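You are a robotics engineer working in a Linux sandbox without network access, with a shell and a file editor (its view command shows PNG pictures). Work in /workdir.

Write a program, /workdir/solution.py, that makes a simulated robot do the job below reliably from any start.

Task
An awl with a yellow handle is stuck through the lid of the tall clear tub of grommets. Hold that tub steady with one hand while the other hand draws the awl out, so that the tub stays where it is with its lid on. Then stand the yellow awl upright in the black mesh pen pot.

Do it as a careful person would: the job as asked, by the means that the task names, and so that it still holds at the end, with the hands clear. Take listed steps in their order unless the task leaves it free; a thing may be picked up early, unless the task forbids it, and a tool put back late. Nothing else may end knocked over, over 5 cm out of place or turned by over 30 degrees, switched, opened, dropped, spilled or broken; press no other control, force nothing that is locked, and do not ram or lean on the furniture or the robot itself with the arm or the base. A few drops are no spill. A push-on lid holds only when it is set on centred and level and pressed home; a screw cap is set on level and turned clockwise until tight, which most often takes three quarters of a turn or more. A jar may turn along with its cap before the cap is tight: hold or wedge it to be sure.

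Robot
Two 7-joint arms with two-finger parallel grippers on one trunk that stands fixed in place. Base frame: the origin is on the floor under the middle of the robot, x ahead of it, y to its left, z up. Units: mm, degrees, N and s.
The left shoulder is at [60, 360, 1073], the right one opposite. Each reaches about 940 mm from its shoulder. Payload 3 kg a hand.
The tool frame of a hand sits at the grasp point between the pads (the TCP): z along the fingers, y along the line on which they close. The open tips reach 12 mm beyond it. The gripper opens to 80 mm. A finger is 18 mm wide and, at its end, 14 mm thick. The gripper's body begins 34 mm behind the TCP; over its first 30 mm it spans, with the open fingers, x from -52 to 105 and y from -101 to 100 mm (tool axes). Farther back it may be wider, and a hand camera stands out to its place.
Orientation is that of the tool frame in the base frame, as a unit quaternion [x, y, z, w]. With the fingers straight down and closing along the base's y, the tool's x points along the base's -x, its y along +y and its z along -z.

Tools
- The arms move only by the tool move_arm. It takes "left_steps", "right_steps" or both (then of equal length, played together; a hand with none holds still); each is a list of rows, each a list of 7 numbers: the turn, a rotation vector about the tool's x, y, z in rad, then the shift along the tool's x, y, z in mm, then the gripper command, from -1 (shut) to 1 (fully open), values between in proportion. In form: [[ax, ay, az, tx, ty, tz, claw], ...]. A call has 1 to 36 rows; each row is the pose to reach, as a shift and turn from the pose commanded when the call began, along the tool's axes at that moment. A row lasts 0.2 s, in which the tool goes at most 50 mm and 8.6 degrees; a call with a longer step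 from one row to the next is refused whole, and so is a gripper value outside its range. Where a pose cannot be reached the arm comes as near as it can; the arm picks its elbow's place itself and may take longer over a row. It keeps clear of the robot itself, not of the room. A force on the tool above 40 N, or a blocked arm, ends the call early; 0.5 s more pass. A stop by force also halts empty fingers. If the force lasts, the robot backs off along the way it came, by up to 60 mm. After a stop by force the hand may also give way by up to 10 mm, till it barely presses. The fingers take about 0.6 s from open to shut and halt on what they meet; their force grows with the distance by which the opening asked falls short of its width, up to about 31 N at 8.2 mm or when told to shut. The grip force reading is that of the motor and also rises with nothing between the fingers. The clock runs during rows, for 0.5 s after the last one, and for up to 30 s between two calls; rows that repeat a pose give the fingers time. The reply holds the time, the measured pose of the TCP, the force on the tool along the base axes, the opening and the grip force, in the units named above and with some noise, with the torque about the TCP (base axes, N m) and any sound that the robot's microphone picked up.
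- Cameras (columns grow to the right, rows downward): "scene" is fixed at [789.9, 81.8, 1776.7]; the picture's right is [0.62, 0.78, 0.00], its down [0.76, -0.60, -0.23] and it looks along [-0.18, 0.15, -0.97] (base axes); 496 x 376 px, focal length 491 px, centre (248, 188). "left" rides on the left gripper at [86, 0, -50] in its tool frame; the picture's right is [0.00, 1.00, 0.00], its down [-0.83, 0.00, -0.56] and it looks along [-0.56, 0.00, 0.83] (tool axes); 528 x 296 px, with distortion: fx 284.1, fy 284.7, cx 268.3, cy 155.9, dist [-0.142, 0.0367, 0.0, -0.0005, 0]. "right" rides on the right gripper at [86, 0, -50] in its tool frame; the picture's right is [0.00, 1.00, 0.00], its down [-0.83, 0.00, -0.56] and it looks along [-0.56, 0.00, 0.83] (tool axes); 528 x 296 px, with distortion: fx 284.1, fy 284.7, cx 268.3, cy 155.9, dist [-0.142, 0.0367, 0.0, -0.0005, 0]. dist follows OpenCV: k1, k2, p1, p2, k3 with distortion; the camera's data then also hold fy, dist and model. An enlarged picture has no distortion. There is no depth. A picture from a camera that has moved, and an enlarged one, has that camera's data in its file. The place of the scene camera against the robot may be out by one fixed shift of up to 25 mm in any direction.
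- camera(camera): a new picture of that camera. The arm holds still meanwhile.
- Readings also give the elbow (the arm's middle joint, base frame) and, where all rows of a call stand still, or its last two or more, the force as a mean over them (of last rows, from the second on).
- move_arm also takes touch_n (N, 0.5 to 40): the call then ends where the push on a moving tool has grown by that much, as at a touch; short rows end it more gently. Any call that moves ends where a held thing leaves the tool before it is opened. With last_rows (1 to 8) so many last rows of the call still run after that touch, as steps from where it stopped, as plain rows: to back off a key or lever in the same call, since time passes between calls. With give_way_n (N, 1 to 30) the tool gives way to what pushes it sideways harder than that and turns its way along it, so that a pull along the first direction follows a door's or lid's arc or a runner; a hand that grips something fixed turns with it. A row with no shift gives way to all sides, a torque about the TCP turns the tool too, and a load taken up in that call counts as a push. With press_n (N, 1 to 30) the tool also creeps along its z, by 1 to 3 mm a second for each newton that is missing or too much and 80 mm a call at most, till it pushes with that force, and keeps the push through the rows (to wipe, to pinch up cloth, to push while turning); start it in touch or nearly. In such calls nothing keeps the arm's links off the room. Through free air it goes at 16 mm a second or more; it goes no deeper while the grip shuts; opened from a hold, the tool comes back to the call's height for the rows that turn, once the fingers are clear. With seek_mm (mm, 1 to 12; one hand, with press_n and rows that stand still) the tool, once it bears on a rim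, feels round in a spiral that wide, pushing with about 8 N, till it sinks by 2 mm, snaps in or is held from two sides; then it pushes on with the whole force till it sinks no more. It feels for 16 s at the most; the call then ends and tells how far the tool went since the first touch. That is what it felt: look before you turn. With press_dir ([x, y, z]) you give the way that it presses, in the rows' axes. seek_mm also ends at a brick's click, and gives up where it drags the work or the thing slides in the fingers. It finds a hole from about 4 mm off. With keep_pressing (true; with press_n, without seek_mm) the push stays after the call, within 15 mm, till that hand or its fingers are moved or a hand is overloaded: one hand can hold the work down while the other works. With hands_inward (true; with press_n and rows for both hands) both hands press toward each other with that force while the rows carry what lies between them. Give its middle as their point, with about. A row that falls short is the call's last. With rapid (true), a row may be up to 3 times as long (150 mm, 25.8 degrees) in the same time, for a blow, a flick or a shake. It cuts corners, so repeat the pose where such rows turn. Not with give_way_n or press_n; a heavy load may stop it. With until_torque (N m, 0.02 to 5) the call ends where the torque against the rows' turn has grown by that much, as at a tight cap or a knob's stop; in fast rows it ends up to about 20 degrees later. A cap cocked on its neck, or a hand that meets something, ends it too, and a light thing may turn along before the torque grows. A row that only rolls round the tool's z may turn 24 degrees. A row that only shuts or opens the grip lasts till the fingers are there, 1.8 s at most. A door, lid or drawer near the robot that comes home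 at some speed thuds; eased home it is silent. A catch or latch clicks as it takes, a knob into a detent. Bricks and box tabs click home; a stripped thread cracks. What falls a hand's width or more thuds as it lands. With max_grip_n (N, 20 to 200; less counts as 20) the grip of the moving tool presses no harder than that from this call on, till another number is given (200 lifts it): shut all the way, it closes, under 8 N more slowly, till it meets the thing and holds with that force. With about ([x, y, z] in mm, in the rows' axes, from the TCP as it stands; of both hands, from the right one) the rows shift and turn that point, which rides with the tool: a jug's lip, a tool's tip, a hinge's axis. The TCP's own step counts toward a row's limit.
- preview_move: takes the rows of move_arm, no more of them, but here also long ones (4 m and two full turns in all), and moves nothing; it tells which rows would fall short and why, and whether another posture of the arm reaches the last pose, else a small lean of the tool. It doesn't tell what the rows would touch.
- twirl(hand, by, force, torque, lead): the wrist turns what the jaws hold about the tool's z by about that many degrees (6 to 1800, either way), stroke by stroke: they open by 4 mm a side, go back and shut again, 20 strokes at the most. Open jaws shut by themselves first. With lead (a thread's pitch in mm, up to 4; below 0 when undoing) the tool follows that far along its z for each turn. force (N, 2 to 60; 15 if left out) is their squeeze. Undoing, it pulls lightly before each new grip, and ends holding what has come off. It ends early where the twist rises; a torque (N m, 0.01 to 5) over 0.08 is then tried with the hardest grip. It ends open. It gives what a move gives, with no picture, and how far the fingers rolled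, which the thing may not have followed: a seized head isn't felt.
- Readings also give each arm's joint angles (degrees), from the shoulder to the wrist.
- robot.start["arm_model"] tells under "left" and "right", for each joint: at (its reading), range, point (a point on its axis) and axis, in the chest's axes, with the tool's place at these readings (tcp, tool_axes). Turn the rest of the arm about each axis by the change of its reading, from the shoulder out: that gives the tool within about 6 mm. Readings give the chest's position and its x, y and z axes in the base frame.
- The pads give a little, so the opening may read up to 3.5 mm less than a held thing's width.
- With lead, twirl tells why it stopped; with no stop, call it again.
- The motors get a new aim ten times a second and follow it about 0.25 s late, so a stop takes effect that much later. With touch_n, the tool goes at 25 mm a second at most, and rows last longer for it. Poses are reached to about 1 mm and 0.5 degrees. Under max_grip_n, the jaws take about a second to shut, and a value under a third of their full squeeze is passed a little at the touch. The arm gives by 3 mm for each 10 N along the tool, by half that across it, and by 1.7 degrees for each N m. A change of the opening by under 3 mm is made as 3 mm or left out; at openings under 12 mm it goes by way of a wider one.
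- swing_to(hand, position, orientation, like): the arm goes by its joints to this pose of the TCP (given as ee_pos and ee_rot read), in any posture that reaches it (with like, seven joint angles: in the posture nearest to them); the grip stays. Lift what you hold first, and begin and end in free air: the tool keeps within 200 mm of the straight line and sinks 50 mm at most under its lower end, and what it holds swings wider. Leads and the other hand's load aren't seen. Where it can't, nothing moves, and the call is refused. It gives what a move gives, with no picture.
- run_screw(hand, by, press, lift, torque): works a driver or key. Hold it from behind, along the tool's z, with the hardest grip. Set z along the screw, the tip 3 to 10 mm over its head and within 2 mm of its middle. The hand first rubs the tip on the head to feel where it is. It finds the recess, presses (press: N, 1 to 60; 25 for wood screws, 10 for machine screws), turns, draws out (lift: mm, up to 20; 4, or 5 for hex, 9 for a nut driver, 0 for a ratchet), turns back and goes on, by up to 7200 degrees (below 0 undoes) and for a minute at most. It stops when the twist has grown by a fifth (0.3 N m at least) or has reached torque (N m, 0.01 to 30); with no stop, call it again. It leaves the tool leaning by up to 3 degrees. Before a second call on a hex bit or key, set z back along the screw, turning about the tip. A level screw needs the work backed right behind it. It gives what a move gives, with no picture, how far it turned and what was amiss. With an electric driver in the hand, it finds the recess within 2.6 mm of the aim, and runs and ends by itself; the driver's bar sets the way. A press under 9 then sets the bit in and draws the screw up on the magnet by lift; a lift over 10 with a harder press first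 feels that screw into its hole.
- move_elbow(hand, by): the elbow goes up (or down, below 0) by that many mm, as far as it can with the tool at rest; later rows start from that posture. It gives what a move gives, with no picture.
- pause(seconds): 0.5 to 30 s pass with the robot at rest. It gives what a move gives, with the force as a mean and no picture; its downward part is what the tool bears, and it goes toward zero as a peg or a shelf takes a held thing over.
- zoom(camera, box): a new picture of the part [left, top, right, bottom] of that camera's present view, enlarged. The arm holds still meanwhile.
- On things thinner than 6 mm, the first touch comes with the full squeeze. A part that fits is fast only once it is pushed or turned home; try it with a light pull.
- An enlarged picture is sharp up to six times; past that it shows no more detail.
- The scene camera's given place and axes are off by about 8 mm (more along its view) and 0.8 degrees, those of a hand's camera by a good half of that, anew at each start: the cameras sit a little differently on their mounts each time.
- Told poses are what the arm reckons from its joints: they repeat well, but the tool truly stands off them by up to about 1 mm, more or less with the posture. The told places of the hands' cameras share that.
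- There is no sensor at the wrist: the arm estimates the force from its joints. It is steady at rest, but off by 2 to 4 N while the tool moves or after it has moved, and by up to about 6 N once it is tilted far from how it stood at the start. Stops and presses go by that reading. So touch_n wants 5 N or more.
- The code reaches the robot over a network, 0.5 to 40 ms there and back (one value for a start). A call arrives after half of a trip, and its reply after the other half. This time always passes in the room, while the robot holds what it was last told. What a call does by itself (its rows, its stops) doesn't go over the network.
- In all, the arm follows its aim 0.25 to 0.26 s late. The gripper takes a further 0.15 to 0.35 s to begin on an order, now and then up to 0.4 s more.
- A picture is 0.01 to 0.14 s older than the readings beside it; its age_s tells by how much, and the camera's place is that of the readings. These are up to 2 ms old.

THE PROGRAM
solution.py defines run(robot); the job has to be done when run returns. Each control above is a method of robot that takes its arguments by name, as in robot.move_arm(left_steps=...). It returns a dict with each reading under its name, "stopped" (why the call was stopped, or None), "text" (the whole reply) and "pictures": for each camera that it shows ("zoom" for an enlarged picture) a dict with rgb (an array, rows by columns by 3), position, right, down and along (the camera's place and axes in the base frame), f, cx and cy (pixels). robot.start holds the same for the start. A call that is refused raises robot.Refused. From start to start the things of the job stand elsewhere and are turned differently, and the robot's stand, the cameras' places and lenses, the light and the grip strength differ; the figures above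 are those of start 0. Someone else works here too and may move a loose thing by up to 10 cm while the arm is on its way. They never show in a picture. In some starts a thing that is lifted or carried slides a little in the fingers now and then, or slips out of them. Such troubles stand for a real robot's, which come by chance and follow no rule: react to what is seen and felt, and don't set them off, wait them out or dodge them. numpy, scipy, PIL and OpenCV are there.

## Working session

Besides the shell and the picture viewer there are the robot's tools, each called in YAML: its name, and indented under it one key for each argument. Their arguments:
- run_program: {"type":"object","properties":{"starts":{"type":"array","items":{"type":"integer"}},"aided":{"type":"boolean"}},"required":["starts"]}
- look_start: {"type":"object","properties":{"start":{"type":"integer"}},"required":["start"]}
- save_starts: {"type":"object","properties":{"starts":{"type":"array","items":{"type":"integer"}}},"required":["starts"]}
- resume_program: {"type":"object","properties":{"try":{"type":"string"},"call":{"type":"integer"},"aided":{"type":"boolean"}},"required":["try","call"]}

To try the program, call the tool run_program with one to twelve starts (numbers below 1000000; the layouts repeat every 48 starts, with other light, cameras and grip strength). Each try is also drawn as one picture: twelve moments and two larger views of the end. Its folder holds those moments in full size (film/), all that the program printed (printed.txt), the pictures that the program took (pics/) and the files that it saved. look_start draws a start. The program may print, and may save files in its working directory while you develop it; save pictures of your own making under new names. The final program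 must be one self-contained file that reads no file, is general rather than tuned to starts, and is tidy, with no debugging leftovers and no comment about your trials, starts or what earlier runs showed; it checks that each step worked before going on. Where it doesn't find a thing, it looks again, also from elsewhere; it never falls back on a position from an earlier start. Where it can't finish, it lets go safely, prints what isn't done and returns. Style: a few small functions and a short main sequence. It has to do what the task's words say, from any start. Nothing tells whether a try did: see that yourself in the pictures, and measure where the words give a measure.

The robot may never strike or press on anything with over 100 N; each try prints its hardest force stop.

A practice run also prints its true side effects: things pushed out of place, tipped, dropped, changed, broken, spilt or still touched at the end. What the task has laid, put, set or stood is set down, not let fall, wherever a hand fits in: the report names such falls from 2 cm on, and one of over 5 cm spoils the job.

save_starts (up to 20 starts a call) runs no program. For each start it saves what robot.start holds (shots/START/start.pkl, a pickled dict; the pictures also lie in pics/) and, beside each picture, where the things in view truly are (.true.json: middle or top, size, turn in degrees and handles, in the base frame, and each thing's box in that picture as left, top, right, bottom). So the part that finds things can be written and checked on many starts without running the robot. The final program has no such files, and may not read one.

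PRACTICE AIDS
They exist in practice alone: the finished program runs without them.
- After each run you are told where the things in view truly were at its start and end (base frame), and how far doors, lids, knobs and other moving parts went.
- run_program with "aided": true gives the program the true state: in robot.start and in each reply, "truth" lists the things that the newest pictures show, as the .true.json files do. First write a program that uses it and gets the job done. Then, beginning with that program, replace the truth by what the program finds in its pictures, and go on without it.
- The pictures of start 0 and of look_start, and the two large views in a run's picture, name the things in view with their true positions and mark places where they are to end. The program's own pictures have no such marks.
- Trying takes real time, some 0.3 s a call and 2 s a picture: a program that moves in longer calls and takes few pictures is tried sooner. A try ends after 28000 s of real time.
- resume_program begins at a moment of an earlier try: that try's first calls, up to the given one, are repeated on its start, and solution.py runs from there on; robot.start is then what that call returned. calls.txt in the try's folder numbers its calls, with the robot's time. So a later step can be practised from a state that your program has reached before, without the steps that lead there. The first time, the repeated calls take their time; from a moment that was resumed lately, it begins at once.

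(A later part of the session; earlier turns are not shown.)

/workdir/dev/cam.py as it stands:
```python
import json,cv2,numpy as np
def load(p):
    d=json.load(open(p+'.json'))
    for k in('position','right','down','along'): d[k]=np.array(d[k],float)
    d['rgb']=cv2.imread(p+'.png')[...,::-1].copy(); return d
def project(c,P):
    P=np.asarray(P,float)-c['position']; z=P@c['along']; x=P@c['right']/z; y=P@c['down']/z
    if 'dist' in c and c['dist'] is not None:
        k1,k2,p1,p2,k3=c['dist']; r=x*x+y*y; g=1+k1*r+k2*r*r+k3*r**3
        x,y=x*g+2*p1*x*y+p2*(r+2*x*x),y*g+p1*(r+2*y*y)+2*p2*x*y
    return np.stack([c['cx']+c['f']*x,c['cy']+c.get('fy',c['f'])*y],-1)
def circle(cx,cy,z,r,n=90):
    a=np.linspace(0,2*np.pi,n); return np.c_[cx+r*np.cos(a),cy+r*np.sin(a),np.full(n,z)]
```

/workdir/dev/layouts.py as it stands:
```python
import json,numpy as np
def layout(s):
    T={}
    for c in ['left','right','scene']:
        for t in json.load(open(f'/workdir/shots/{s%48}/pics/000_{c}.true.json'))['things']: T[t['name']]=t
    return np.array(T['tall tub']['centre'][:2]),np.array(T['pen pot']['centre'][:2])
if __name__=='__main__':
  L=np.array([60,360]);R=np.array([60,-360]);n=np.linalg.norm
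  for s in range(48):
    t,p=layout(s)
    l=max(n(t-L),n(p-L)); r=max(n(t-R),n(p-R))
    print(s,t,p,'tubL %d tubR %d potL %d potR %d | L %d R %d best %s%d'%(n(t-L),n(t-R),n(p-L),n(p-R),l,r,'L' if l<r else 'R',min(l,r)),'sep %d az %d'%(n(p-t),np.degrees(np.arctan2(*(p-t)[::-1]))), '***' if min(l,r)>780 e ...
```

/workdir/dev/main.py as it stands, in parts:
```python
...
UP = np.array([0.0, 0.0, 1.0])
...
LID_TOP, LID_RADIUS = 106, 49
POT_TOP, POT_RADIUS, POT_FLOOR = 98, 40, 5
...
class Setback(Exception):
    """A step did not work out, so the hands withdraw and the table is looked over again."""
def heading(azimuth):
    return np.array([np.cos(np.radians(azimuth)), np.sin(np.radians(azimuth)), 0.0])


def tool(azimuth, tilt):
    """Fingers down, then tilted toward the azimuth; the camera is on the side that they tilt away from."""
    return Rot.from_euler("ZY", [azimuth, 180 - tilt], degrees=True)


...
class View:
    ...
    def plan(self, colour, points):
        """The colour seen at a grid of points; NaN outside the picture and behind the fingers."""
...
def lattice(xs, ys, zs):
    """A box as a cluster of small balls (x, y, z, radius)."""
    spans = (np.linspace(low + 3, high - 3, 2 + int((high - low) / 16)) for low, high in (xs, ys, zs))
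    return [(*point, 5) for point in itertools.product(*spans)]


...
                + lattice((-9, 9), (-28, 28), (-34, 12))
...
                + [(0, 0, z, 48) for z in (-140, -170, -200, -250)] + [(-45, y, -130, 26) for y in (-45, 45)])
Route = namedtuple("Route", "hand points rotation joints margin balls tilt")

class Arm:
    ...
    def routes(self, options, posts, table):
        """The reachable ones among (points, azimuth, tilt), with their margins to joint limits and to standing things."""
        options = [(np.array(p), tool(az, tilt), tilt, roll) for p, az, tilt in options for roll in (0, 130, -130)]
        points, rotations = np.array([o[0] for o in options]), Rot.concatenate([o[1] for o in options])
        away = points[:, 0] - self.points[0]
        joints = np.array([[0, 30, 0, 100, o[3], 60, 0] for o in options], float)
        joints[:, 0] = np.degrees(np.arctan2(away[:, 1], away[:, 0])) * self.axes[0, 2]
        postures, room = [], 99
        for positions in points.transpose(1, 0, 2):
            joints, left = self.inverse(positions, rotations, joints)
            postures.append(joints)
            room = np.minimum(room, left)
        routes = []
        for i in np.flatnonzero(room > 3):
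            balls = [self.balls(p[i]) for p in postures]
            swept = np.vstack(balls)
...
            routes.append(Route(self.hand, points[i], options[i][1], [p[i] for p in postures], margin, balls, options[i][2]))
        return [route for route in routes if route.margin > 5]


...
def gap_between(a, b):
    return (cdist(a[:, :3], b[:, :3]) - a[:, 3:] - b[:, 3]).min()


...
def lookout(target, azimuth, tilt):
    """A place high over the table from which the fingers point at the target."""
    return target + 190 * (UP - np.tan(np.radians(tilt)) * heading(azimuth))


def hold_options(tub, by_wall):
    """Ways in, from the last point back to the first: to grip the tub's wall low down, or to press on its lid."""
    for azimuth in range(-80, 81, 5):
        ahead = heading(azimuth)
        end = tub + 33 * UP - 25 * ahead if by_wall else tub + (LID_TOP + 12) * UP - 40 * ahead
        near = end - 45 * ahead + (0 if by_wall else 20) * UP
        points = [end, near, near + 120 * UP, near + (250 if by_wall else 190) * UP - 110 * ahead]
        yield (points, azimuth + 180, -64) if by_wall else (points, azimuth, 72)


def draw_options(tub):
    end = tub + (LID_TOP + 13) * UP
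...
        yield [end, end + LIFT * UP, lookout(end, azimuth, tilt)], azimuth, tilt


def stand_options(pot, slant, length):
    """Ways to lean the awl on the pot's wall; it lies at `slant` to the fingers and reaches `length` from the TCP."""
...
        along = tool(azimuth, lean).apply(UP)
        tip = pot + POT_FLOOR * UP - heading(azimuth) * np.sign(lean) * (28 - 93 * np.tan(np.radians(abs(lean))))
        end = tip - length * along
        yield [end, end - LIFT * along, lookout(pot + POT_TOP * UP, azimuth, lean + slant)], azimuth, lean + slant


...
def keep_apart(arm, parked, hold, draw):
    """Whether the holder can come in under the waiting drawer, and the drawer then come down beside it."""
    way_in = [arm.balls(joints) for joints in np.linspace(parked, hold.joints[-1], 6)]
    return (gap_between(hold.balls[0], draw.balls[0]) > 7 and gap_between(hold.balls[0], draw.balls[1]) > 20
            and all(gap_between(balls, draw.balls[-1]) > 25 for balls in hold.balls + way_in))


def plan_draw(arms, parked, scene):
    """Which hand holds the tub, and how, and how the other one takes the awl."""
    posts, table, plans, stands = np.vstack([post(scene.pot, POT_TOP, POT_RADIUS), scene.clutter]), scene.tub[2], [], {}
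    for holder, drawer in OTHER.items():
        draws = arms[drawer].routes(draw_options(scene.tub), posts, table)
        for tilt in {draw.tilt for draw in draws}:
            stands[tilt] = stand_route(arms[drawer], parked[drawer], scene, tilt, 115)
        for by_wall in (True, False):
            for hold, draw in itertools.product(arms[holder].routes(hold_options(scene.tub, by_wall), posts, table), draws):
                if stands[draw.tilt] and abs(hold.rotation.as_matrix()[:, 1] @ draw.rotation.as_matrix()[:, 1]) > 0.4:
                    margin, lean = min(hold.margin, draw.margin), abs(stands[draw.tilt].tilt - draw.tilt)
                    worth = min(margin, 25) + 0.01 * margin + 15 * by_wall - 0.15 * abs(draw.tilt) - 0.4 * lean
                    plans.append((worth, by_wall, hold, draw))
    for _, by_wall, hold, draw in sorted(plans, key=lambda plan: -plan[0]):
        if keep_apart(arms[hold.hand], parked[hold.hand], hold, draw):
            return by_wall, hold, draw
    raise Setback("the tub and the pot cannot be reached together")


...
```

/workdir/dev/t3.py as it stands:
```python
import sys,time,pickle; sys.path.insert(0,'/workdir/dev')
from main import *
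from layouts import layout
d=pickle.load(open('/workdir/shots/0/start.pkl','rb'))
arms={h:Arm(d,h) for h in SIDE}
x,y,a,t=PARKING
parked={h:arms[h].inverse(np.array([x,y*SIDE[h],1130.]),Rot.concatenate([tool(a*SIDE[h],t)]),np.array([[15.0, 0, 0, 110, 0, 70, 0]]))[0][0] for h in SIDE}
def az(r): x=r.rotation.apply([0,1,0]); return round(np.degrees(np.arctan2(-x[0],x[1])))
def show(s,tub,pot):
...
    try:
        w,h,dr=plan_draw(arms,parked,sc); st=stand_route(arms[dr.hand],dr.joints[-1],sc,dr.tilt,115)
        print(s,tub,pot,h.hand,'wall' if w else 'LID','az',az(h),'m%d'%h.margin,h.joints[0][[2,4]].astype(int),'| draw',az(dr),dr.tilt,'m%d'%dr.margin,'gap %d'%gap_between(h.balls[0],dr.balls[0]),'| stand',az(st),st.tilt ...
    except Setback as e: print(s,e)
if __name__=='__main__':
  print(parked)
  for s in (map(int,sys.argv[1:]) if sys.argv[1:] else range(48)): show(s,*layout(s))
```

```bash
cd /workdir; cp dev/main.py dev/main_chord.py; python - <<'E'
s=open('dev/main.py').read()
s=s.replace('''def tool(azimuth, tilt):
    """Fingers down, then tilted toward the azimuth; the camera is on the side that they tilt away from."""
    return Rot.from_euler("ZY", [azimuth, 180 - tilt], degrees=True)''','''def tool(azimuth, tilt, roll=0):
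    """Fingers down, then tilted toward the azimuth; unrolled, the camera is on the side that they tilt away from."""
    return Rot.from_euler("ZYZ", [azimuth, 180 - tilt, roll], degrees=True)''')
a=s.index("def hold_options"); b=s.index("def draw_options")
s=s[:a]+'''def hold_options(tub):
    """Ways, last point first, to clasp the tub's top edge: the hand is rolled, one finger on the lid, one on the wall."""
    for azimuth, roll in itertools.product(range(-80, 81, 5), (45, -45, 135, -135)):
        ahead, low_side = heading(azimuth), -np.sign(np.tan(np.radians(roll))) * heading(azimuth + 90)
        end = tub + (LID_TOP - 7) * UP - 43 * ahead + 9 * low_side
        near = end + 8 * UP - 45 * ahead
        yield [end, near, near + 120 * UP, near + 200 * UP - 110 * ahead], (azimuth, 72, roll)


'''+s[b:]
s=s.replace("lookout(end, azimuth, tilt)], azimuth, tilt","lookout(end, azimuth, tilt)], (azimuth, tilt)")
s=s.replace("lookout(pot + POT_TOP * UP, azimuth, lean + slant)], azimuth, lean + slant","lookout(pot + POT_TOP * UP, azimuth, lean + slant)], (azimuth, lean + slant)")
s=s.replace("options = [(np.array(p), tool(az, tilt), tilt, roll) for p, az, tilt in options for roll in (0, 130, -130)]","options = [(np.array(p), tool(*angles), angles, wrist) for p, angles in options for wrist in (0, 130, -130)]")
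s=s.replace('"hand points rotation joints margin balls tilt"','"hand points rotation joints margin balls azimuth tilt"').replace("balls, options[i][2]))","balls, *options[i][2][:2]))")
a=s.index("        for by_wall in (True, False):\n            for hold, draw"); b=s.index('    raise Setback("the tub and the pot cannot')
s=s[:a]+'''        for hold, draw in itertools.product(arms[holder].routes(hold_options(scene.tub), posts, table), draws):
            if stands[draw.tilt] and abs(heading(hold.azimuth) @ heading(draw.azimuth)) > 0.4:
                margin, lean = min(hold.margin, draw.margin), abs(stands[draw.tilt].tilt - draw.tilt)
                plans.append((min(margin, 25) + 0.03 * margin - 0.15 * abs(draw.tilt) - 0.4 * lean, hold, draw))
    for _, hold, draw in sorted(plans, key=lambda plan: -plan[0]):
        if keep_apart(arms[hold.hand], parked[hold.hand], hold, draw):
            return hold, draw
'''+s[b:]
s=s.replace("lattice((-9, 9), (-28, 28), (-34, 12))","lattice((-9, 9), (-35, 35), (-34, 12))")
open('dev/main.py','w').write(s)
t=open('dev/t3.py').read()
t=t.replace("w,h,dr=","h,dr=").replace("'wall' if w else 'LID','az',az(h),","'az',h.azimuth,'up' if h.rotation.apply([1,0,0])[2]>0 else 'dn',").replace("az(dr)","dr.azimuth").replace("az(st)","st.azimuth")
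open('dev/t3.py','w').write(t)
E
cat > /tmp/a.py <<'E'
import sys; sys.path.insert(0,'/workdir/dev')
from main import *
np.set_printoptions(precision=1,suppress=True)
tub=np.array([0,0,760.])
def cloud(p,*a): return np.c_[p+tool(*a).apply(HAND[:,:3]),HAND[:,3]]
for p,a in hold_options(tub):
    if a[0]: continue
    C=p[0]+tool(*a).apply([[x,y,12] for y in(-25,25) for x in(-9,9)]); print(a,[(c.round(1).tolist(),round(np.hypot(*c[:2]),1)) for c in C])
    if a[2]<0: continue
    A=cloud(p[0],*a); print('    ',*['%4d'%z for z in range(0,360,15)])
    for t in(0,15,30,-15,-30):
        print('%4d'%t,*['%4d'%gap_between(A,cloud(tub+119*UP,z,t)) for z in range(0,360,15)])
E
python /tmp/a.py
```

```text
(0, 72, 45) [([-35.1, -33.0, 844.5], np.float64(48.2)), ([-39.0, -20.3, 832.4], np.float64(44.0)), ([-24.2, 2.3, 878.2], np.float64(24.3)), ([-28.1, 15.0, 866.1], np.float64(31.9))]
        0   15   30   45   60   75   90  105  120  135  150  165  180  195  210  225  240  255  270  285  300  315  330  345
   0    0    5   -6   -5   -6   -6   -7   -7   -7    2    7    5    8    7   -6   -5   -6   -6   -7   -7   -7  -17  -19  -14
  15  -18  -16  -13   -6   -7   -8   -7   -7   -5    1    7    9   10    6   -1   -7   -6   -7   -8   -5   -7  -13  -16  -15
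  30  -17  -15  -12   -6   -8   -9   -7   -8   -2    1    6    8    8    3   -3   -7   -4   -7   -8   -9   -5  -16  -15  -14
 -15   10    6   -1   -7   -6   -7   -8   -5   -7   -5   -3   -5   -3   -3   -4   -6   -7   -8   -7   -7   -5   -1   -2    5
 -30    8    3   -3   -7   -4   -7   -8   -9  -10  -23  -10  -15  -25   -8  -16   -6   -8   -9   -7   -8   -2    1    6    8
(0, 72, -45) [([-24.2, -2.3, 878.2], np.float64(24.3)), ([-28.1, -15.0, 866.1], np.float64(31.9)), ([-35.1, 33.0, 844.5], np.float64(48.2)), ([-39.0, 20.3, 832.4], np.float64(44.0))]
(0, 72, 135) [([-39.0, 20.3, 832.4], np.float64(44.0)), ([-35.1, 33.0, 844.5], np.float64(48.2)), ([-28.1, -15.0, 866.1], np.float64(31.9)), ([-24.2, -2.3, 878.2], np.float64(24.3))]
        0   15   30   45   60   75   90  105  120  135  150  165  180  195  210  225  240  255  270  285  300  315  330  345
   0    0  -14  -19  -17  -11   -4   -7   -6   -6   -5   -6    7    8    5    2   -9  -11   -4   -7   -6   -6  -14  -13    4
  15  -18  -15  -16  -13   -5   -4   -8   -7   -6   -7   -1    6   10    9    7   -4   -9  -12   -6   -8   -7  -11   -7   -7
  30  -17  -14  -15  -16   -4   -9   -8   -7   -4   -7   -3    3    8    8    6    1  -11  -18  -12   -9   -8  -10   -7  -13
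 -15   10    5   -2   -4   -9  -12   -6   -8   -7   -6   -4   -3   -3   -5  -14  -10   -3   -4   -8   -7   -6   -7   -1    6
 -30    8    8    6    1  -11  -18  -12   -9  -18   -6   -7  -18  -25  -13  -15  -23  -10   -9   -8   -7   -4   -7   -3    3
(0, 72, -135) [([-28.1, 15.0, 866.1], np.float64(31.9)), ([-24.2, 2.3, 878.2], np.float64(24.3)), ([-39.0, -20.3, 832.4], np.float64(44.0)), ([-35.1, -33.0, 844.5], np.float64(48.2))]
```

```bash
cd /workdir && wc -l dev/main.py dev/main_chord.py && cat dev/main.py
```

```text
  501 dev/main.py
  504 dev/main_chord.py
 1005 total
"""Hold the tub of grommets, draw the awl out of its lid and stand the awl in the pen pot."""
import itertools
from collections import namedtuple

import cv2
import numpy as np
from scipy.optimize import least_squares
from scipy.spatial.distance import cdist
from scipy.spatial.transform import Rotation as Rot

UP = np.array([0.0, 0.0, 1.0])
SIDE = {"left": 1, "right": -1}
OTHER = {"left": "right", "right": "left"}

# Sizes in mm; heights count from the table.
TABLE_GUESS = 760
LID_TOP, LID_RADIUS = 106, 49
POT_TOP, POT_RADIUS, POT_FLOOR = 98, 40, 5
AWL_TIP, HANDLE_WIDTH = 4, 11
LIFT = 135
TRUNK = [0, 0, 2000, 170]

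# How things look: (colour, height, inner radius, outer radius, weight) of level rings on one axis.
Look = namedtuple("Look", "name least rings")
HANDLE = Look("awl", 0.6, [("yellow", 112, 0, 5, 1.25), ("yellow", 104, 0, 5, 1.25), ("yellow", 108, 12, 20, -1.5)])
TUB = Look("tub", 0.6, HANDLE.rings + [("grey", 20, 0, 32, 0.3)])
POT = Look("pen pot", 0.28, [("grey", 5, 0, 37, 0.6), ("grey", 5, 42, 50, -0.6), ("grey", 97, 37, 40, 1),
                            ("grey", 97, 42, 45, -0.5), ("grey", 97, 32, 35, -0.5)])
CLUTTER = Look("clutter", 0.4, [("black", 0, 0, 60, 1)])

# Viewpoints of the left hand (x, y, azimuth, tilt); the right hand mirrors them.
VIEWPOINTS = [(620, 280, -65, -5), (600, 220, 35, -30), (450, 250, 0, 0)]
PARKING = (380, 560, 32, 0)
VIEW_HEIGHT = 370


def log(*a):  # DEBUG
    print(*a, file=open("log.txt", "a"))  # DEBUG


class Setback(Exception):
    """A step did not work out, so the hands withdraw and the table is looked over again."""


def heading(azimuth):
    return np.array([np.cos(np.radians(azimuth)), np.sin(np.radians(azimuth)), 0.0])


def tool(azimuth, tilt, roll=0):
    """Fingers down, then tilted toward the azimuth; unrolled, the camera is on the side that they tilt away from."""
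    return Rot.from_euler("ZYZ", [azimuth, 180 - tilt, roll], degrees=True)


# ---------------------------------------------------------------- seeing

class View:
    """A hand camera's picture, with the camera's mounting error taken out."""

    def __init__(self, picture, hand, mount):
        self.picture, self.hand = picture, hand
        self.position, self.axes = self.pose(mount)
        red, green, blue = cv2.split(picture["rgb"].astype(np.float32))
        shade = np.log(green + 10)
        self.colours = {
            "yellow": np.clip((green - blue) / (green + blue + 20), 0, 1) * np.clip((red - green) / (0.15 * green + 1), 0, 1),
            "grey": np.clip(1 - (red - blue) / (0.7 * max(np.percentile(red - blue, 80), 20)), 0, 1),
            "black": red < 0.4 * np.percentile(red, 80),
            "pattern": shade - cv2.GaussianBlur(shade, (0, 0), 10)}

    def pose(self, mount):
        axes = np.c_[self.picture["right"], self.picture["down"], self.picture["along"]]
        return self.picture["position"] + axes @ mount[:3], axes @ Rot.from_rotvec(mount[3:], degrees=True).as_matrix()

    def plan(self, colour, points):
        """The colour seen at a grid of points; NaN outside the picture and behind the fingers."""
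        c, ray = self.picture, (points - self.position) @ self.axes
        x, y = (ray[..., i] / np.maximum(ray[..., 2], 1e-3) for i in (0, 1))
        r2, (k1, k2, p1, p2, k3) = x * x + y * y, c["dist"]
        gain = 1 + r2 * (k1 + r2 * (k2 + r2 * k3))
        u = c["cx"] - 0.5 + c["f"] * (x * gain + 2 * p1 * x * y + p2 * (r2 + 2 * x * x))
        v = c["cy"] - 0.5 + c["fy"] * (y * gain + 2 * p2 * x * y + p1 * (r2 + 2 * y * y))
        u[(r2 > 2) | (y > 0.28)] = -9
        return cv2.remap(np.float32(self.colours[colour]), np.float32(u), np.float32(v), cv2.INTER_LINEAR, borderValue=np.nan)


def grid(centre, half_x, half_y, step):
    x, y = np.meshgrid(np.arange(-half_x, half_x, step), np.arange(-half_y, half_y, step), indexing="ij")
    return centre + np.dstack([x, y, 0 * x])


def calibrate(views):
    """The cameras' mounting errors and the table's height that make the cloth's pattern agree in all views."""
    table, maps, matches = grid(np.array([650.0, 0, TABLE_GUESS]), 300, 550, 2), [], []
    for view in views:
        pattern = view.plan("pattern", table)
        maps.append((view, np.uint8(np.clip(128 + 100 * np.nan_to_num(pattern), 0, 255)),
                     cv2.erode(np.uint8(np.isfinite(pattern)), np.ones((25, 25)))))
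    for (a, map_a, seen_a), (b, map_b, seen_b) in itertools.combinations(maps, 2):
        spots = cv2.goodFeaturesToTrack(map_a, 150, 0.1, 12, mask=seen_a & seen_b)
        if spots is not None:
            twins, found, error = cv2.calcOpticalFlowPyrLK(map_a, map_b, spots, None, winSize=(21, 21), maxLevel=2)
            good = (found[:, 0] == 1) & (error[:, 0] < 20)
            matches.append([(v, (table[0, 0] + 2 * np.c_[p[good, 0, ::-1], np.zeros(good.sum())] - v.position) @ v.axes)
                            for v, p in ((a, spots), (b, twins))])

    def on_table(x, view, rays):
        position, axes = view.pose(x[:6] if view.hand == "left" else x[6:12])
        rays = rays @ axes.T
        return (position[:2] + rays[:, :2] * (TABLE_GUESS + x[12] - position[2]) / rays[:, 2:]).ravel()

    def misfit(x):
        return np.concatenate([on_table(x, *a) - on_table(x, *b) for a, b in matches] + [x / (([3] * 3 + [0.3] * 3) * 2 + [20])])

    x = least_squares(misfit, least_squares(misfit, np.zeros(13), loss="soft_l1").x, loss="cauchy", f_scale=1.5).x
    return {"left": x[:6], "right": x[6:12]}, TABLE_GUESS + x[12]


def likeness(views, look, places):
    """How much the views look as if the thing stood at each place of the grid."""
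    step, total, count = places[1, 0, 0] - places[0, 0, 0], 0, 0
    for view in views:
        score, seen = 0, True
        for colour, height, inner, outer, weight in look.rings:
            span = step * np.arange(-(outer // step) - 1, outer // step + 2)
            radius = np.hypot(span[:, None], span)
            ring = np.clip((outer - radius) / step + 0.5, 0, 1) * (np.clip((radius - inner) / step + 0.5, 0, 1) if inner else 1)
            plan = view.plan(colour, places + height * UP)
            share, value = (cv2.filter2D(m, -1, ring / ring.sum()) for m in (np.float32(np.isfinite(plan)), np.nan_to_num(plan)))
            score, seen = score + weight * value / np.maximum(share, 0.1), seen & (share > 0.75)
        total, count = total + seen * score, count + seen
    return total / (count + 0.5)


def find(views, look, near, within):
    """The point on the table under the thing, no farther than `within` from `near`."""
    places = grid(near, within + 55, within + 55, 0.5 if within < 50 else 2)
    score = likeness(views, look, places) * (np.linalg.norm(places - near, axis=2) <= within)
    best = places.reshape(-1, 3)[score.argmax()]
    log("find", look.name, best.round(1), round(score.max(), 2))  # DEBUG
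    if score.max() < look.least:
        raise Setback(f"the {look.name} is not to be seen there")
    return best


# ---------------------------------------------------------------- planning

def lattice(xs, ys, zs):
    """A box as a cluster of small balls (x, y, z, radius)."""
    spans = (np.linspace(low + 3, high - 3, 2 + int((high - low) / 16)) for low, high in (xs, ys, zs))
    return [(*point, 5) for point in itertools.product(*spans)]


HAND = np.array(lattice((-20, 20), (-101, 101), (-110, -34)) + lattice((-52, -30), (-15, 15), (-82, -46))
                + lattice((-9, 9), (-35, 35), (-34, 12))
                + [(91, y, -67, 16) for y in (-8, 8)] + [(x, 0, -92, 14) for x in (35, 50, 65)]
                + [(0, 0, z, 48) for z in (-140, -170, -200, -250)] + [(-45, y, -130, 26) for y in (-45, 45)])
Route = namedtuple("Route", "hand points rotation joints margin balls azimuth tilt")


class Arm:
    """An arm's kinematics, for many postures at once."""

    def __init__(self, start, hand):
        model, chest = start["arm_model"][hand], np.array(start["chest position"])
        self.hand, self.zero, (self.low, self.high) = hand, np.array(model["at"]), np.array(model["range"]).T
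        self.points, self.axes = model["point"] + chest, np.array(model["axis"])
        self.tcp, self.rotation = model["tcp"] + chest, Rot.from_matrix(np.array(model["tool_axes"]).T)

    def forward(self, joints):
        turn, shift, points, axes = Rot.identity(len(joints)), 0, [], []
        for point, axis, angle in zip(self.points, self.axes, (joints - self.zero).T):
            points.append(turn.apply(point) + shift)
            axes.append(turn.apply(axis))
            turn = turn * Rot.from_rotvec(np.outer(angle, axis), degrees=True)
            shift = points[-1] - turn.apply(point)
        return turn.apply(self.tcp) + shift, turn * self.rotation, np.stack(points, 1), np.stack(axes, 1)

    def inverse(self, positions, rotations, joints):
        """Joint angles near the given ones, and how many degrees they keep from the joints' limits."""
        for _ in range(30):
            tcp, rotation, points, axes = self.forward(joints)
            error = np.c_[(positions - tcp) / 300, (rotations * rotation.inv()).as_rotvec()]
            jacobian = np.dstack([np.cross(axes, tcp[:, None] - points) / 300, axes])
            damped = jacobian.transpose(0, 2, 1) @ jacobian + 1e-3 * np.eye(6)
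            step = np.degrees(jacobian @ np.linalg.solve(damped, error[..., None]))[..., 0]
            joints = joints + step / np.maximum(1, abs(step).max(1, keepdims=True) / 25)
            joints[:, 6] = (joints[:, 6] - self.low[6] + 16) % 360 + self.low[6] - 16
            joints = np.clip(joints, self.low - 16, self.high + 16)
        room = np.minimum(joints - self.low, self.high - joints) - [0, 0, 0, 22, 0, 0, 0]
        return joints, np.where(np.linalg.norm(error, axis=1) < 0.005, room.min(1), -99)

    def balls(self, joints):
        """Hand and forearm as balls (x, y, z, radius)."""
        tcp, rotation, points, axes = self.forward(joints[None])
        forearm = np.linspace(points[0, 4] - 35 * SIDE[self.hand] * axes[0, 5], points[0, 3], 7)
        return np.vstack([np.c_[tcp + rotation[0].apply(HAND[:, :3]), HAND[:, 3]], np.c_[forearm, np.full(7, 68)]])

    def routes(self, options, posts, table):
        """The reachable ones among (points, azimuth, tilt), with their margins to joint limits and to standing things."""
        options = [(np.array(p), tool(*angles), angles, wrist) for p, angles in options for wrist in (0, 130, -130)]
        points, rotations = np.array([o[0] for o in options]), Rot.concatenate([o[1] for o in options])
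        away = points[:, 0] - self.points[0]
        joints = np.array([[0, 30, 0, 100, o[3], 60, 0] for o in options], float)
        joints[:, 0] = np.degrees(np.arctan2(away[:, 1], away[:, 0])) * self.axes[0, 2]
        postures, room = [], 99
        for positions in points.transpose(1, 0, 2):
            joints, left = self.inverse(positions, rotations, joints)
            postures.append(joints)
            room = np.minimum(room, left)
        routes = []
        for i in np.flatnonzero(room > 3):
            balls = [self.balls(p[i]) for p in postures]
            swept = np.vstack(balls)
            margin = min(2 * room[i], 90 - abs(postures[0][i, 2]), gap_to_posts(swept, posts), (balls[0][-7:, 2] - 68 - table).min())
            routes.append(Route(self.hand, points[i], options[i][1], [p[i] for p in postures], margin, balls, *options[i][2][:2]))
        return [route for route in routes if route.margin > 5]


def gap_to_posts(balls, posts):
    """The least distance from the balls to upright cylinders (x, y, top, radius)."""
    beside = np.maximum(cdist(balls[:, :2], posts[:, :2]) - posts[:, 3], 0)
    return (np.hypot(beside, np.maximum(balls[:, 2:3] - posts[:, 2], 0)) - balls[:, 3:]).min()


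def gap_between(a, b):
    return (cdist(a[:, :3], b[:, :3]) - a[:, 3:] - b[:, 3]).min()


def post(foot, height, radius):
    return [[*(foot + height * UP), radius]]


def lookout(target, azimuth, tilt):
    """A place high over the table from which the fingers point at the target."""
    return target + 190 * (UP - np.tan(np.radians(tilt)) * heading(azimuth))


def hold_options(tub):
    """Ways, last point first, to clasp the tub's top edge: the hand is rolled, one finger on the lid, one on the wall."""
    for azimuth, roll in itertools.product(range(-80, 81, 5), (45, -45, 135, -135)):
        ahead, low_side = heading(azimuth), -np.sign(np.tan(np.radians(roll))) * heading(azimuth + 90)
        end = tub + (LID_TOP - 7) * UP - 43 * ahead + 9 * low_side
        near = end + 8 * UP - 45 * ahead
        yield [end, near, near + 120 * UP, near + 200 * UP - 110 * ahead], (azimuth, 72, roll)


def draw_options(tub):
    end = tub + (LID_TOP + 13) * UP
    for azimuth, tilt in itertools.product(range(0, 360, 15), (0, -15, 15, -30, 30, -45, 45)):
        yield [end, end + LIFT * UP, lookout(end, azimuth, tilt)], (azimuth, tilt)


def stand_options(pot, slant, length):
    """Ways to lean the awl on the pot's wall; it lies at `slant` to the fingers and reaches `length` from the TCP."""
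    for azimuth, lean in itertools.product(range(0, 360, 15), (11, -11, 20, -20)):
        along = tool(azimuth, lean).apply(UP)
        tip = pot + POT_FLOOR * UP - heading(azimuth) * np.sign(lean) * (28 - 93 * np.tan(np.radians(abs(lean))))
        end = tip - length * along
        yield [end, end - LIFT * along, lookout(pot + POT_TOP * UP, azimuth, lean + slant)], (azimuth, lean + slant)


def stand_route(arm, joints, scene, slant, length):
    """The roomiest way to the pot that leans the awl least and needs no wide swing from these joint angles."""
    posts = np.vstack([post(scene.tub, LID_TOP, LID_RADIUS), scene.clutter])
    routes = arm.routes(stand_options(scene.pot, slant, length), posts, scene.pot[2])
    return min(routes, key=lambda r: abs(r.tilt - slant) - min(r.margin, 20) + 0.03 * abs(r.joints[-1] - joints).max(), default=None)


def keep_apart(arm, parked, hold, draw):
    """Whether the holder can come in under the waiting drawer, and the drawer then come down beside it."""
    way_in = [arm.balls(joints) for joints in np.linspace(parked, hold.joints[-1], 6)]
    return (gap_between(hold.balls[0], draw.balls[0]) > 7 and gap_between(hold.balls[0], draw.balls[1]) > 20
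            and all(gap_between(balls, draw.balls[-1]) > 25 for balls in hold.balls + way_in))


def plan_draw(arms, parked, scene):
    """Which hand holds the tub, and how, and how the other one takes the awl."""
    posts, table, plans, stands = np.vstack([post(scene.pot, POT_TOP, POT_RADIUS), scene.clutter]), scene.tub[2], [], {}
    for holder, drawer in OTHER.items():
        draws = arms[drawer].routes(draw_options(scene.tub), posts, table)
        for tilt in {draw.tilt for draw in draws}:
            stands[tilt] = stand_route(arms[drawer], parked[drawer], scene, tilt, 115)
        for hold, draw in itertools.product(arms[holder].routes(hold_options(scene.tub), posts, table), draws):
            if stands[draw.tilt] and abs(heading(hold.azimuth) @ heading(draw.azimuth)) > 0.4:
                margin, lean = min(hold.margin, draw.margin), abs(stands[draw.tilt].tilt - draw.tilt)
                plans.append((min(margin, 25) + 0.03 * margin - 0.15 * abs(draw.tilt) - 0.4 * lean, hold, draw))
    for _, hold, draw in sorted(plans, key=lambda plan: -plan[0]):
        if keep_apart(arms[hold.hand], parked[hold.hand], hold, draw):
            return hold, draw
    raise Setback("the tub and the pot cannot be reached together")


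# ---------------------------------------------------------------- moving

class Rig:
    """The robot, with its last readings and what has been learnt about its cameras."""

    def __init__(self, robot):
        self.robot, self.now = robot, robot.start
        self.arms = {hand: Arm(robot.start, hand) for hand in SIDE}
        self.mounts, self.table, self.load = None, TABLE_GUESS, None
        self.opening = {hand: 80 for hand in SIDE}
        self.way_out = {hand: [] for hand in SIDE}

    def position(self, hand):
        return np.array(self.now[hand + "_ee_pos"], float)

    def joints(self, hand):
        return np.array(self.now[hand + "_joint angles"], float)

    def gap(self, hand):
        return self.now[hand + "_finger_gap"]

    def rows(self, hand, shifts, **options):
        rows = [[0, 0, 0, *map(float, shift), self.opening[hand] / 40 - 1] for shift in shifts]
        self.now = self.robot.move_arm(**{hand + "_steps": rows}, **options)
        return not self.now["stopped"]

    def into_tool(self, hand, vector):
        return Rot.from_quat(self.now[hand + "_ee_rot"]).inv().apply(vector)

    def slide(self, hand, target, step=30, **options):
        """Go straight to the target; False if something stopped the hand."""
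        shift = self.into_tool(hand, target - self.position(hand))
        count = int(min(np.linalg.norm(shift) / step + 1, 36))
        done = self.rows(hand, np.linspace(0 * shift, shift, count + 1)[1:], **options)
        if not done or np.linalg.norm(self.position(hand) - target) > 2: log("slide", hand, (self.position(hand) - target).round(1), self.now[hand + "_contact_force"], self.gap(hand), self.now["stopped"])  # DEBUG
        return done

    def go(self, hand, target, step=30, **options):
        if not self.slide(hand, target, step, **options) or np.linalg.norm(self.position(hand) - target) > 5:
            raise Setback(f"the {hand} hand did not get through")

    def swing(self, hand, position, rotation, joints):
        self.now = self.robot.swing_to(hand=hand, position=list(position), orientation=list(rotation.as_quat()), like=list(joints))
        if abs(joints - self.joints(hand)).max() > 15: print("swing", hand, np.round(joints), self.joints(hand), self.now["stopped"])  # DEBUG
        if self.now["stopped"]:
            raise Setback(f"the {hand} arm was stopped")

    def enter(self, route):
        self.swing(route.hand, route.points[-1], route.rotation, route.joints[-1])

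    def jaws(self, hand, opening):
        self.opening[hand] = opening
        self.rows(hand, np.zeros((5, 3)))

    def look(self, hand):
        return View(self.robot.camera(camera=hand)["pictures"][hand], hand, self.mounts[hand] if self.mounts else np.zeros(6))

    def visit(self, hand, x, y, azimuth, tilt):
        position, rotation = np.array([x, y * SIDE[hand], self.table + VIEW_HEIGHT]), tool(azimuth * SIDE[hand], tilt)
        joints, _ = self.arms[hand].inverse(position, Rot.concatenate([rotation]), np.array([[15.0, 0, 0, 110, 0, 70, 0]]))
        self.swing(hand, position, rotation, joints[0])

    def back_out(self, hand):
        """Let go of the tub or of anything else but the carried awl, and go back along the way in."""
        if self.way_out[hand] and not self.carries(hand) and self.opening[hand] > 60:
            self.jaws(hand, 80)
        while self.way_out[hand]:
            self.slide(hand, self.way_out[hand].pop(0), 15)

    def park(self, hand):
        self.back_out(hand)
        if not self.carries(hand):
            self.visit(hand, *PARKING)

    def carries(self, hand):
        return self.load is not None and self.load.hand == hand and abs(self.gap(hand) - HANDLE_WIDTH) < 4


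# ---------------------------------------------------------------- the job

Scene = namedtuple("Scene", "tub pot clutter")
Load = namedtuple("Load", "hand slant length")


def survey(rig):
    views = []
    for viewpoint, hand in itertools.product(VIEWPOINTS, SIDE):
        rig.visit(hand, *viewpoint)
        views.append(rig.look(hand))
    if rig.mounts is None:
        rig.mounts, rig.table = calibrate(views)
        views = [View(view.picture, view.hand, rig.mounts[view.hand]) for view in views]
    return views


def make_out(views, table, tub=None):
    middle = np.array([600.0, 0, table])
    tub, pot = find(views, TUB, middle, 620) if tub is None else tub, find(views, POT, middle, 620)
    places = grid(middle, 400, 900, 15)
    places = places[likeness(views, CLUTTER, places) > CLUTTER.least]
    places = places[(places[:, 0] > min(tub[0], pot[0])) & (cdist(places, [tub, pot]).min(1) > 130)]
    return Scene(tub, pot, np.vstack([TRUNK] + [post(place, 170, 20) for place in places]))


def tub_shift(rig, scene, hand):
    return find([rig.look(hand)], HANDLE, scene.tub, 12) - scene.tub


def grip_wall(rig, hand, near, end):
    for share in (1, 1.07, 1.14):
        rig.jaws(hand, 80)
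        rig.go(hand, near + share * (end - near), 4)
        rig.jaws(hand, 73)
        log("grip", share, rig.gap(hand), rig.now[hand + "_gripper_force"])  # DEBUG
        if rig.gap(hand) > 74.6:
            return
    raise Setback("the fingers do not hold the tub")


def press_lid(rig, hand, end):
    rig.go(hand, end + 15 * UP, 8)
    rig.way_out[hand].insert(0, end + 25 * UP)
    if rig.slide(hand, end - 10 * UP, 1.5, touch_n=6):
        raise Setback("the fingers did not meet the lid")
    rig.rows(hand, np.zeros((8, 3)), press_n=10, press_dir=list(rig.into_tool(hand, -UP)), keep_pressing=True)


def hold_tub(rig, scene, by_wall, hold, draw):
    hand = hold.hand
    rig.jaws(hand, 80 if by_wall else 0)
    rig.enter(draw)
    rig.enter(hold)
    rig.way_out[hand] = list(hold.points[3:])
    rig.go(hand, hold.points[2])
    rig.way_out[hand] = list(hold.points[2:])
    rig.go(hand, hold.points[1] + tub_shift(rig, scene, draw.hand), 8, touch_n=10)
    end, near = hold.points[:2] + tub_shift(rig, scene, draw.hand)
    rig.way_out[hand].insert(0, near)
    grip_wall(rig, hand, near, end) if by_wall else press_lid(rig, hand, end)


def check_awl_in(rig, hand):
    if not rig.carries(hand):
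        raise Setback("the awl is not in the fingers")


def draw_awl(rig, scene, draw):
    hand = draw.hand
    end, out = draw.points[:2] + tub_shift(rig, scene, hand)
    rig.jaws(hand, 28)
    rig.way_out[hand] = [out, draw.points[2]]
    rig.go(hand, end + 20 * UP, 8, touch_n=10)
    if rig.slide(hand, end - 8 * UP, 1, touch_n=5):
        raise Setback("the fingers did not meet the lid")
    rig.slide(hand, rig.position(hand) + 1 * UP)
    rig.jaws(hand, 0)
    rig.load = Load(hand, draw.tilt, rig.position(hand)[2] - rig.table - AWL_TIP)
    log("awl", rig.position(hand), rig.load, rig.gap(hand), rig.now[hand + "_contact_force"])  # DEBUG
    check_awl_in(rig, hand)
    rig.go(hand, rig.position(hand) + LIFT * UP, 8)
    rig.back_out(hand)
    check_awl_in(rig, hand)


def stand_awl(rig, scene):
    hand, slant, length = rig.load
    route = stand_route(rig.arms[hand], rig.joints(hand), scene, slant, length)
    if route is None:
        raise Setback("the pot is out of reach")
    rig.enter(route)
    check_awl_in(rig, hand)
    end, entry = route.points[:2] + find([rig.look(hand)], POT, scene.pot, 12) - scene.pot
    rig.way_out[hand] = [entry, route.points[2]]
    rig.go(hand, entry)
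    rig.go(hand, end + 0.15 * (entry - end), 8, touch_n=8)
    rig.slide(hand, end - 0.04 * (entry - end), 1, touch_n=5)
    rig.slide(hand, rig.position(hand) + 1 * UP)
    check_awl_in(rig, hand)
    rig.jaws(hand, 26)
    rig.load = None
    rig.slide(hand, rig.position(hand) + 40 * UP, 8)
    if "truth" in rig.now: print("tilt", [t["tilt"] for t in rig.robot.camera(camera=hand)["truth"] if "awl" in t["name"]])  # DEBUG


def run(robot):
    rig, tub = Rig(robot), None
    for _ in range(3):
        order = list(SIDE)
        try:
            views = survey(rig)
            scene = make_out(views, rig.table, tub)
            if not any(map(rig.carries, SIDE)):
                if tub is not None:
                    find(views, HANDLE, scene.pot, 45)
                    print("DONE")
                    break
                for hand in SIDE: rig.park(hand)
                by_wall, hold, draw = plan_draw(rig.arms, {hand: rig.joints(hand) for hand in SIDE}, scene)
                order = [hold.hand, draw.hand]
                print("plan", hold.hand, by_wall, int(hold.margin), draw.tilt, int(draw.margin))  # DEBUG
                hold_tub(rig, scene, by_wall, hold, draw)
                draw_awl(rig, scene, draw)
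                tub = scene.tub
                rig.park(hold.hand)
            stand_awl(rig, scene)
        except (Setback, robot.Refused) as why:
            print("SETBACK", rig.now["t"], why, rig.now["stopped"])
        rig.back_out(order[1])
        for hand in order: rig.park(hand)
```

```bash
cd /workdir && ls dev runs && cat dev/t3.py && cat dev/e8.py && cat dev/data2.py && cat dev/layouts.py
```

```text
dev:
cam.py
data.py
data2.py
e1.py
e2.py
e3.py
e4.py
e5.py
e6.py
e7.py
e8.py
kin.py
layouts.py
lib.py
main.py
main_chord.py
mos.py
plan1.py
t1.py
t2.py
t3.py
vis.py

runs:
002_start1
005_start0
006_start0
007_start0
008_start0
009_start0
010_start0
011_start0
012_start0
012_start1
012_start10
012_start11
012_start2
012_start3
012_start4
012_start5
012_start6
012_start7
012_start8
012_start9
013_start12
013_start13
013_start14
013_start15
013_start16
013_start17
013_start18
013_start19
013_start20
013_start21
013_start22
013_start23
014_start0
014_start1
014_start2
015_start0
015_start1
015_start2
016_start0
016_start1
016_start2
017_start10
017_start11
017_start12
017_start13
017_start14
017_start3
017_start4
017_start5
017_start6
017_start7
017_start8
017_start9
018_start12
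018_start14
018_start4
018_start8
import sys,time,pickle; sys.path.insert(0,'/workdir/dev')
from main import *
from layouts import layout
d=pickle.load(open('/workdir/shots/0/start.pkl','rb'))
arms={h:Arm(d,h) for h in SIDE}
x,y,a,t=PARKING
parked={h:arms[h].inverse(np.array([x,y*SIDE[h],1130.]),Rot.concatenate([tool(a*SIDE[h],t)]),np.array([[15.0, 0, 0, 110, 0, 70, 0]]))[0][0] for h in SIDE}
def az(r): x=r.rotation.apply([0,1,0]); return round(np.degrees(np.arctan2(-x[0],x[1])))
def show(s,tub,pot):
    sc=Scene(np.r_[tub,760],np.r_[pot,760],np.array([TRUNK],float)); t=time.time()
    try:
        h,dr=plan_draw(arms,parked,sc); st=stand_route(arms[dr.hand],dr.joints[-1],sc,dr.tilt,115)
        print(s,tub,pot,h.hand,'az',h.azimuth,'up' if h.rotation.apply([1,0,0])[2]>0 else 'dn','m%d'%h.margin,h.joints[0][[2,4]].astype(int),'| draw',dr.azimuth,dr.tilt,'m%d'%dr.margin,'gap %d'%gap_between(h.balls[0],dr.balls[0]),'| stand',st.azimuth,st.tilt,'m%d'%st.margin,'t%.1f'%(time.time()-t),flush=True)
    except Setback as e: print(s,e)
if __name__=='__main__':
  print(parked)
  for s in (map(int,sys.argv[1:]) if sys.argv[1:] else range(48)): show(s,*layout(s))

def tubat(robot,hand):
    t=[x for x in robot.camera(camera=hand)['truth'] if x['name']=='tall tub'][0]; return np.array([*t['centre'][:2],760.])
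def run(robot):
    rig=Rig(robot); T={t['name']:np.array([*t['centre'][:2],760.]) for t in robot.start['truth']}
    scene=Scene(T['tall tub'],T['pen pot'],np.array([TRUNK],float))
    for hand in SIDE: rig.park(hand)
    by_wall,hold,draw=plan_draw(rig.arms,{h:rig.joints(h) for h in SIDE},scene); hand=hold.hand
    rig.enter(draw); rig.enter(hold); rig.go(hand,hold.points[2]); rig.go(hand,hold.points[1],8)
    u=(hold.points[0]-hold.points[1])/45; v=np.cross(UP,u); print(hand,u.round(2),rig.joints(hand))
    for du,dv in((0,0),(2,0),(-2,0),(0,1.5),(0,-1.5),(0,3)):
        t=tubat(robot,draw.hand); end,near=hold.points[:2]+t-scene.tub+du*u+dv*v
        rig.go(hand,near); rig.go(hand,end,4); e=rig.position(hand)-end; t1=tubat(robot,draw.hand)
        rig.jaws(hand,76); a=(rig.gap(hand),rig.now[hand+'_gripper_force'])
        rig.jaws(hand,73); t2=tubat(robot,draw.hand)
        print((du,dv),'err %.1f %.1f %.1f'%(e@u,e@v,e[2]),'in %.1f %.1f'%((t1-t)@u,(t1-t)@v),'shut %.1f %.1f'%((t2-t)@u,(t2-t)@v),a,rig.gap(hand),rig.now[hand+'_gripper_force'])
        rig.jaws(hand,80); rig.go(hand,near)
import sys,glob,pickle,os; sys.path.insert(0,'/workdir/dev')
from cam import load
import main; from main import *
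from layouts import layout
def pics(d): return sorted(glob.glob(d+'/pics/*.png'))[3:]
def hand_of(f): return f.split('_')[-1][:-4]
def surveyed(d):
    fs=pics(d); c='/tmp/cal_'+d.replace('/','_')+'.pkl'
    if not os.path.exists(c): pickle.dump(calibrate([View(load(f[:-4]),hand_of(f),np.zeros(6)) for f in fs[:6]]),open(c,'wb'))
    m,z=pickle.load(open(c,'rb'))
    return [View(load(f[:-4]),hand_of(f),m[hand_of(f)]) for f in fs],z
import json,numpy as np
def layout(s):
    T={}
    for c in ['left','right','scene']:
        for t in json.load(open(f'/workdir/shots/{s%48}/pics/000_{c}.true.json'))['things']: T[t['name']]=t
    return np.array(T['tall tub']['centre'][:2]),np.array(T['pen pot']['centre'][:2])
if __name__=='__main__':
  L=np.array([60,360]);R=np.array([60,-360]);n=np.linalg.norm
  for s in range(48):
    t,p=layout(s)
    l=max(n(t-L),n(p-L)); r=max(n(t-R),n(p-R))
    print(s,t,p,'tubL %d tubR %d potL %d potR %d | L %d R %d best %s%d'%(n(t-L),n(t-R),n(p-L),n(p-R),l,r,'L' if l<r else 'R',min(l,r)),'sep %d az %d'%(n(p-t),np.degrees(np.arctan2(*(p-t)[::-1]))), '***' if min(l,r)>780 else '')
```

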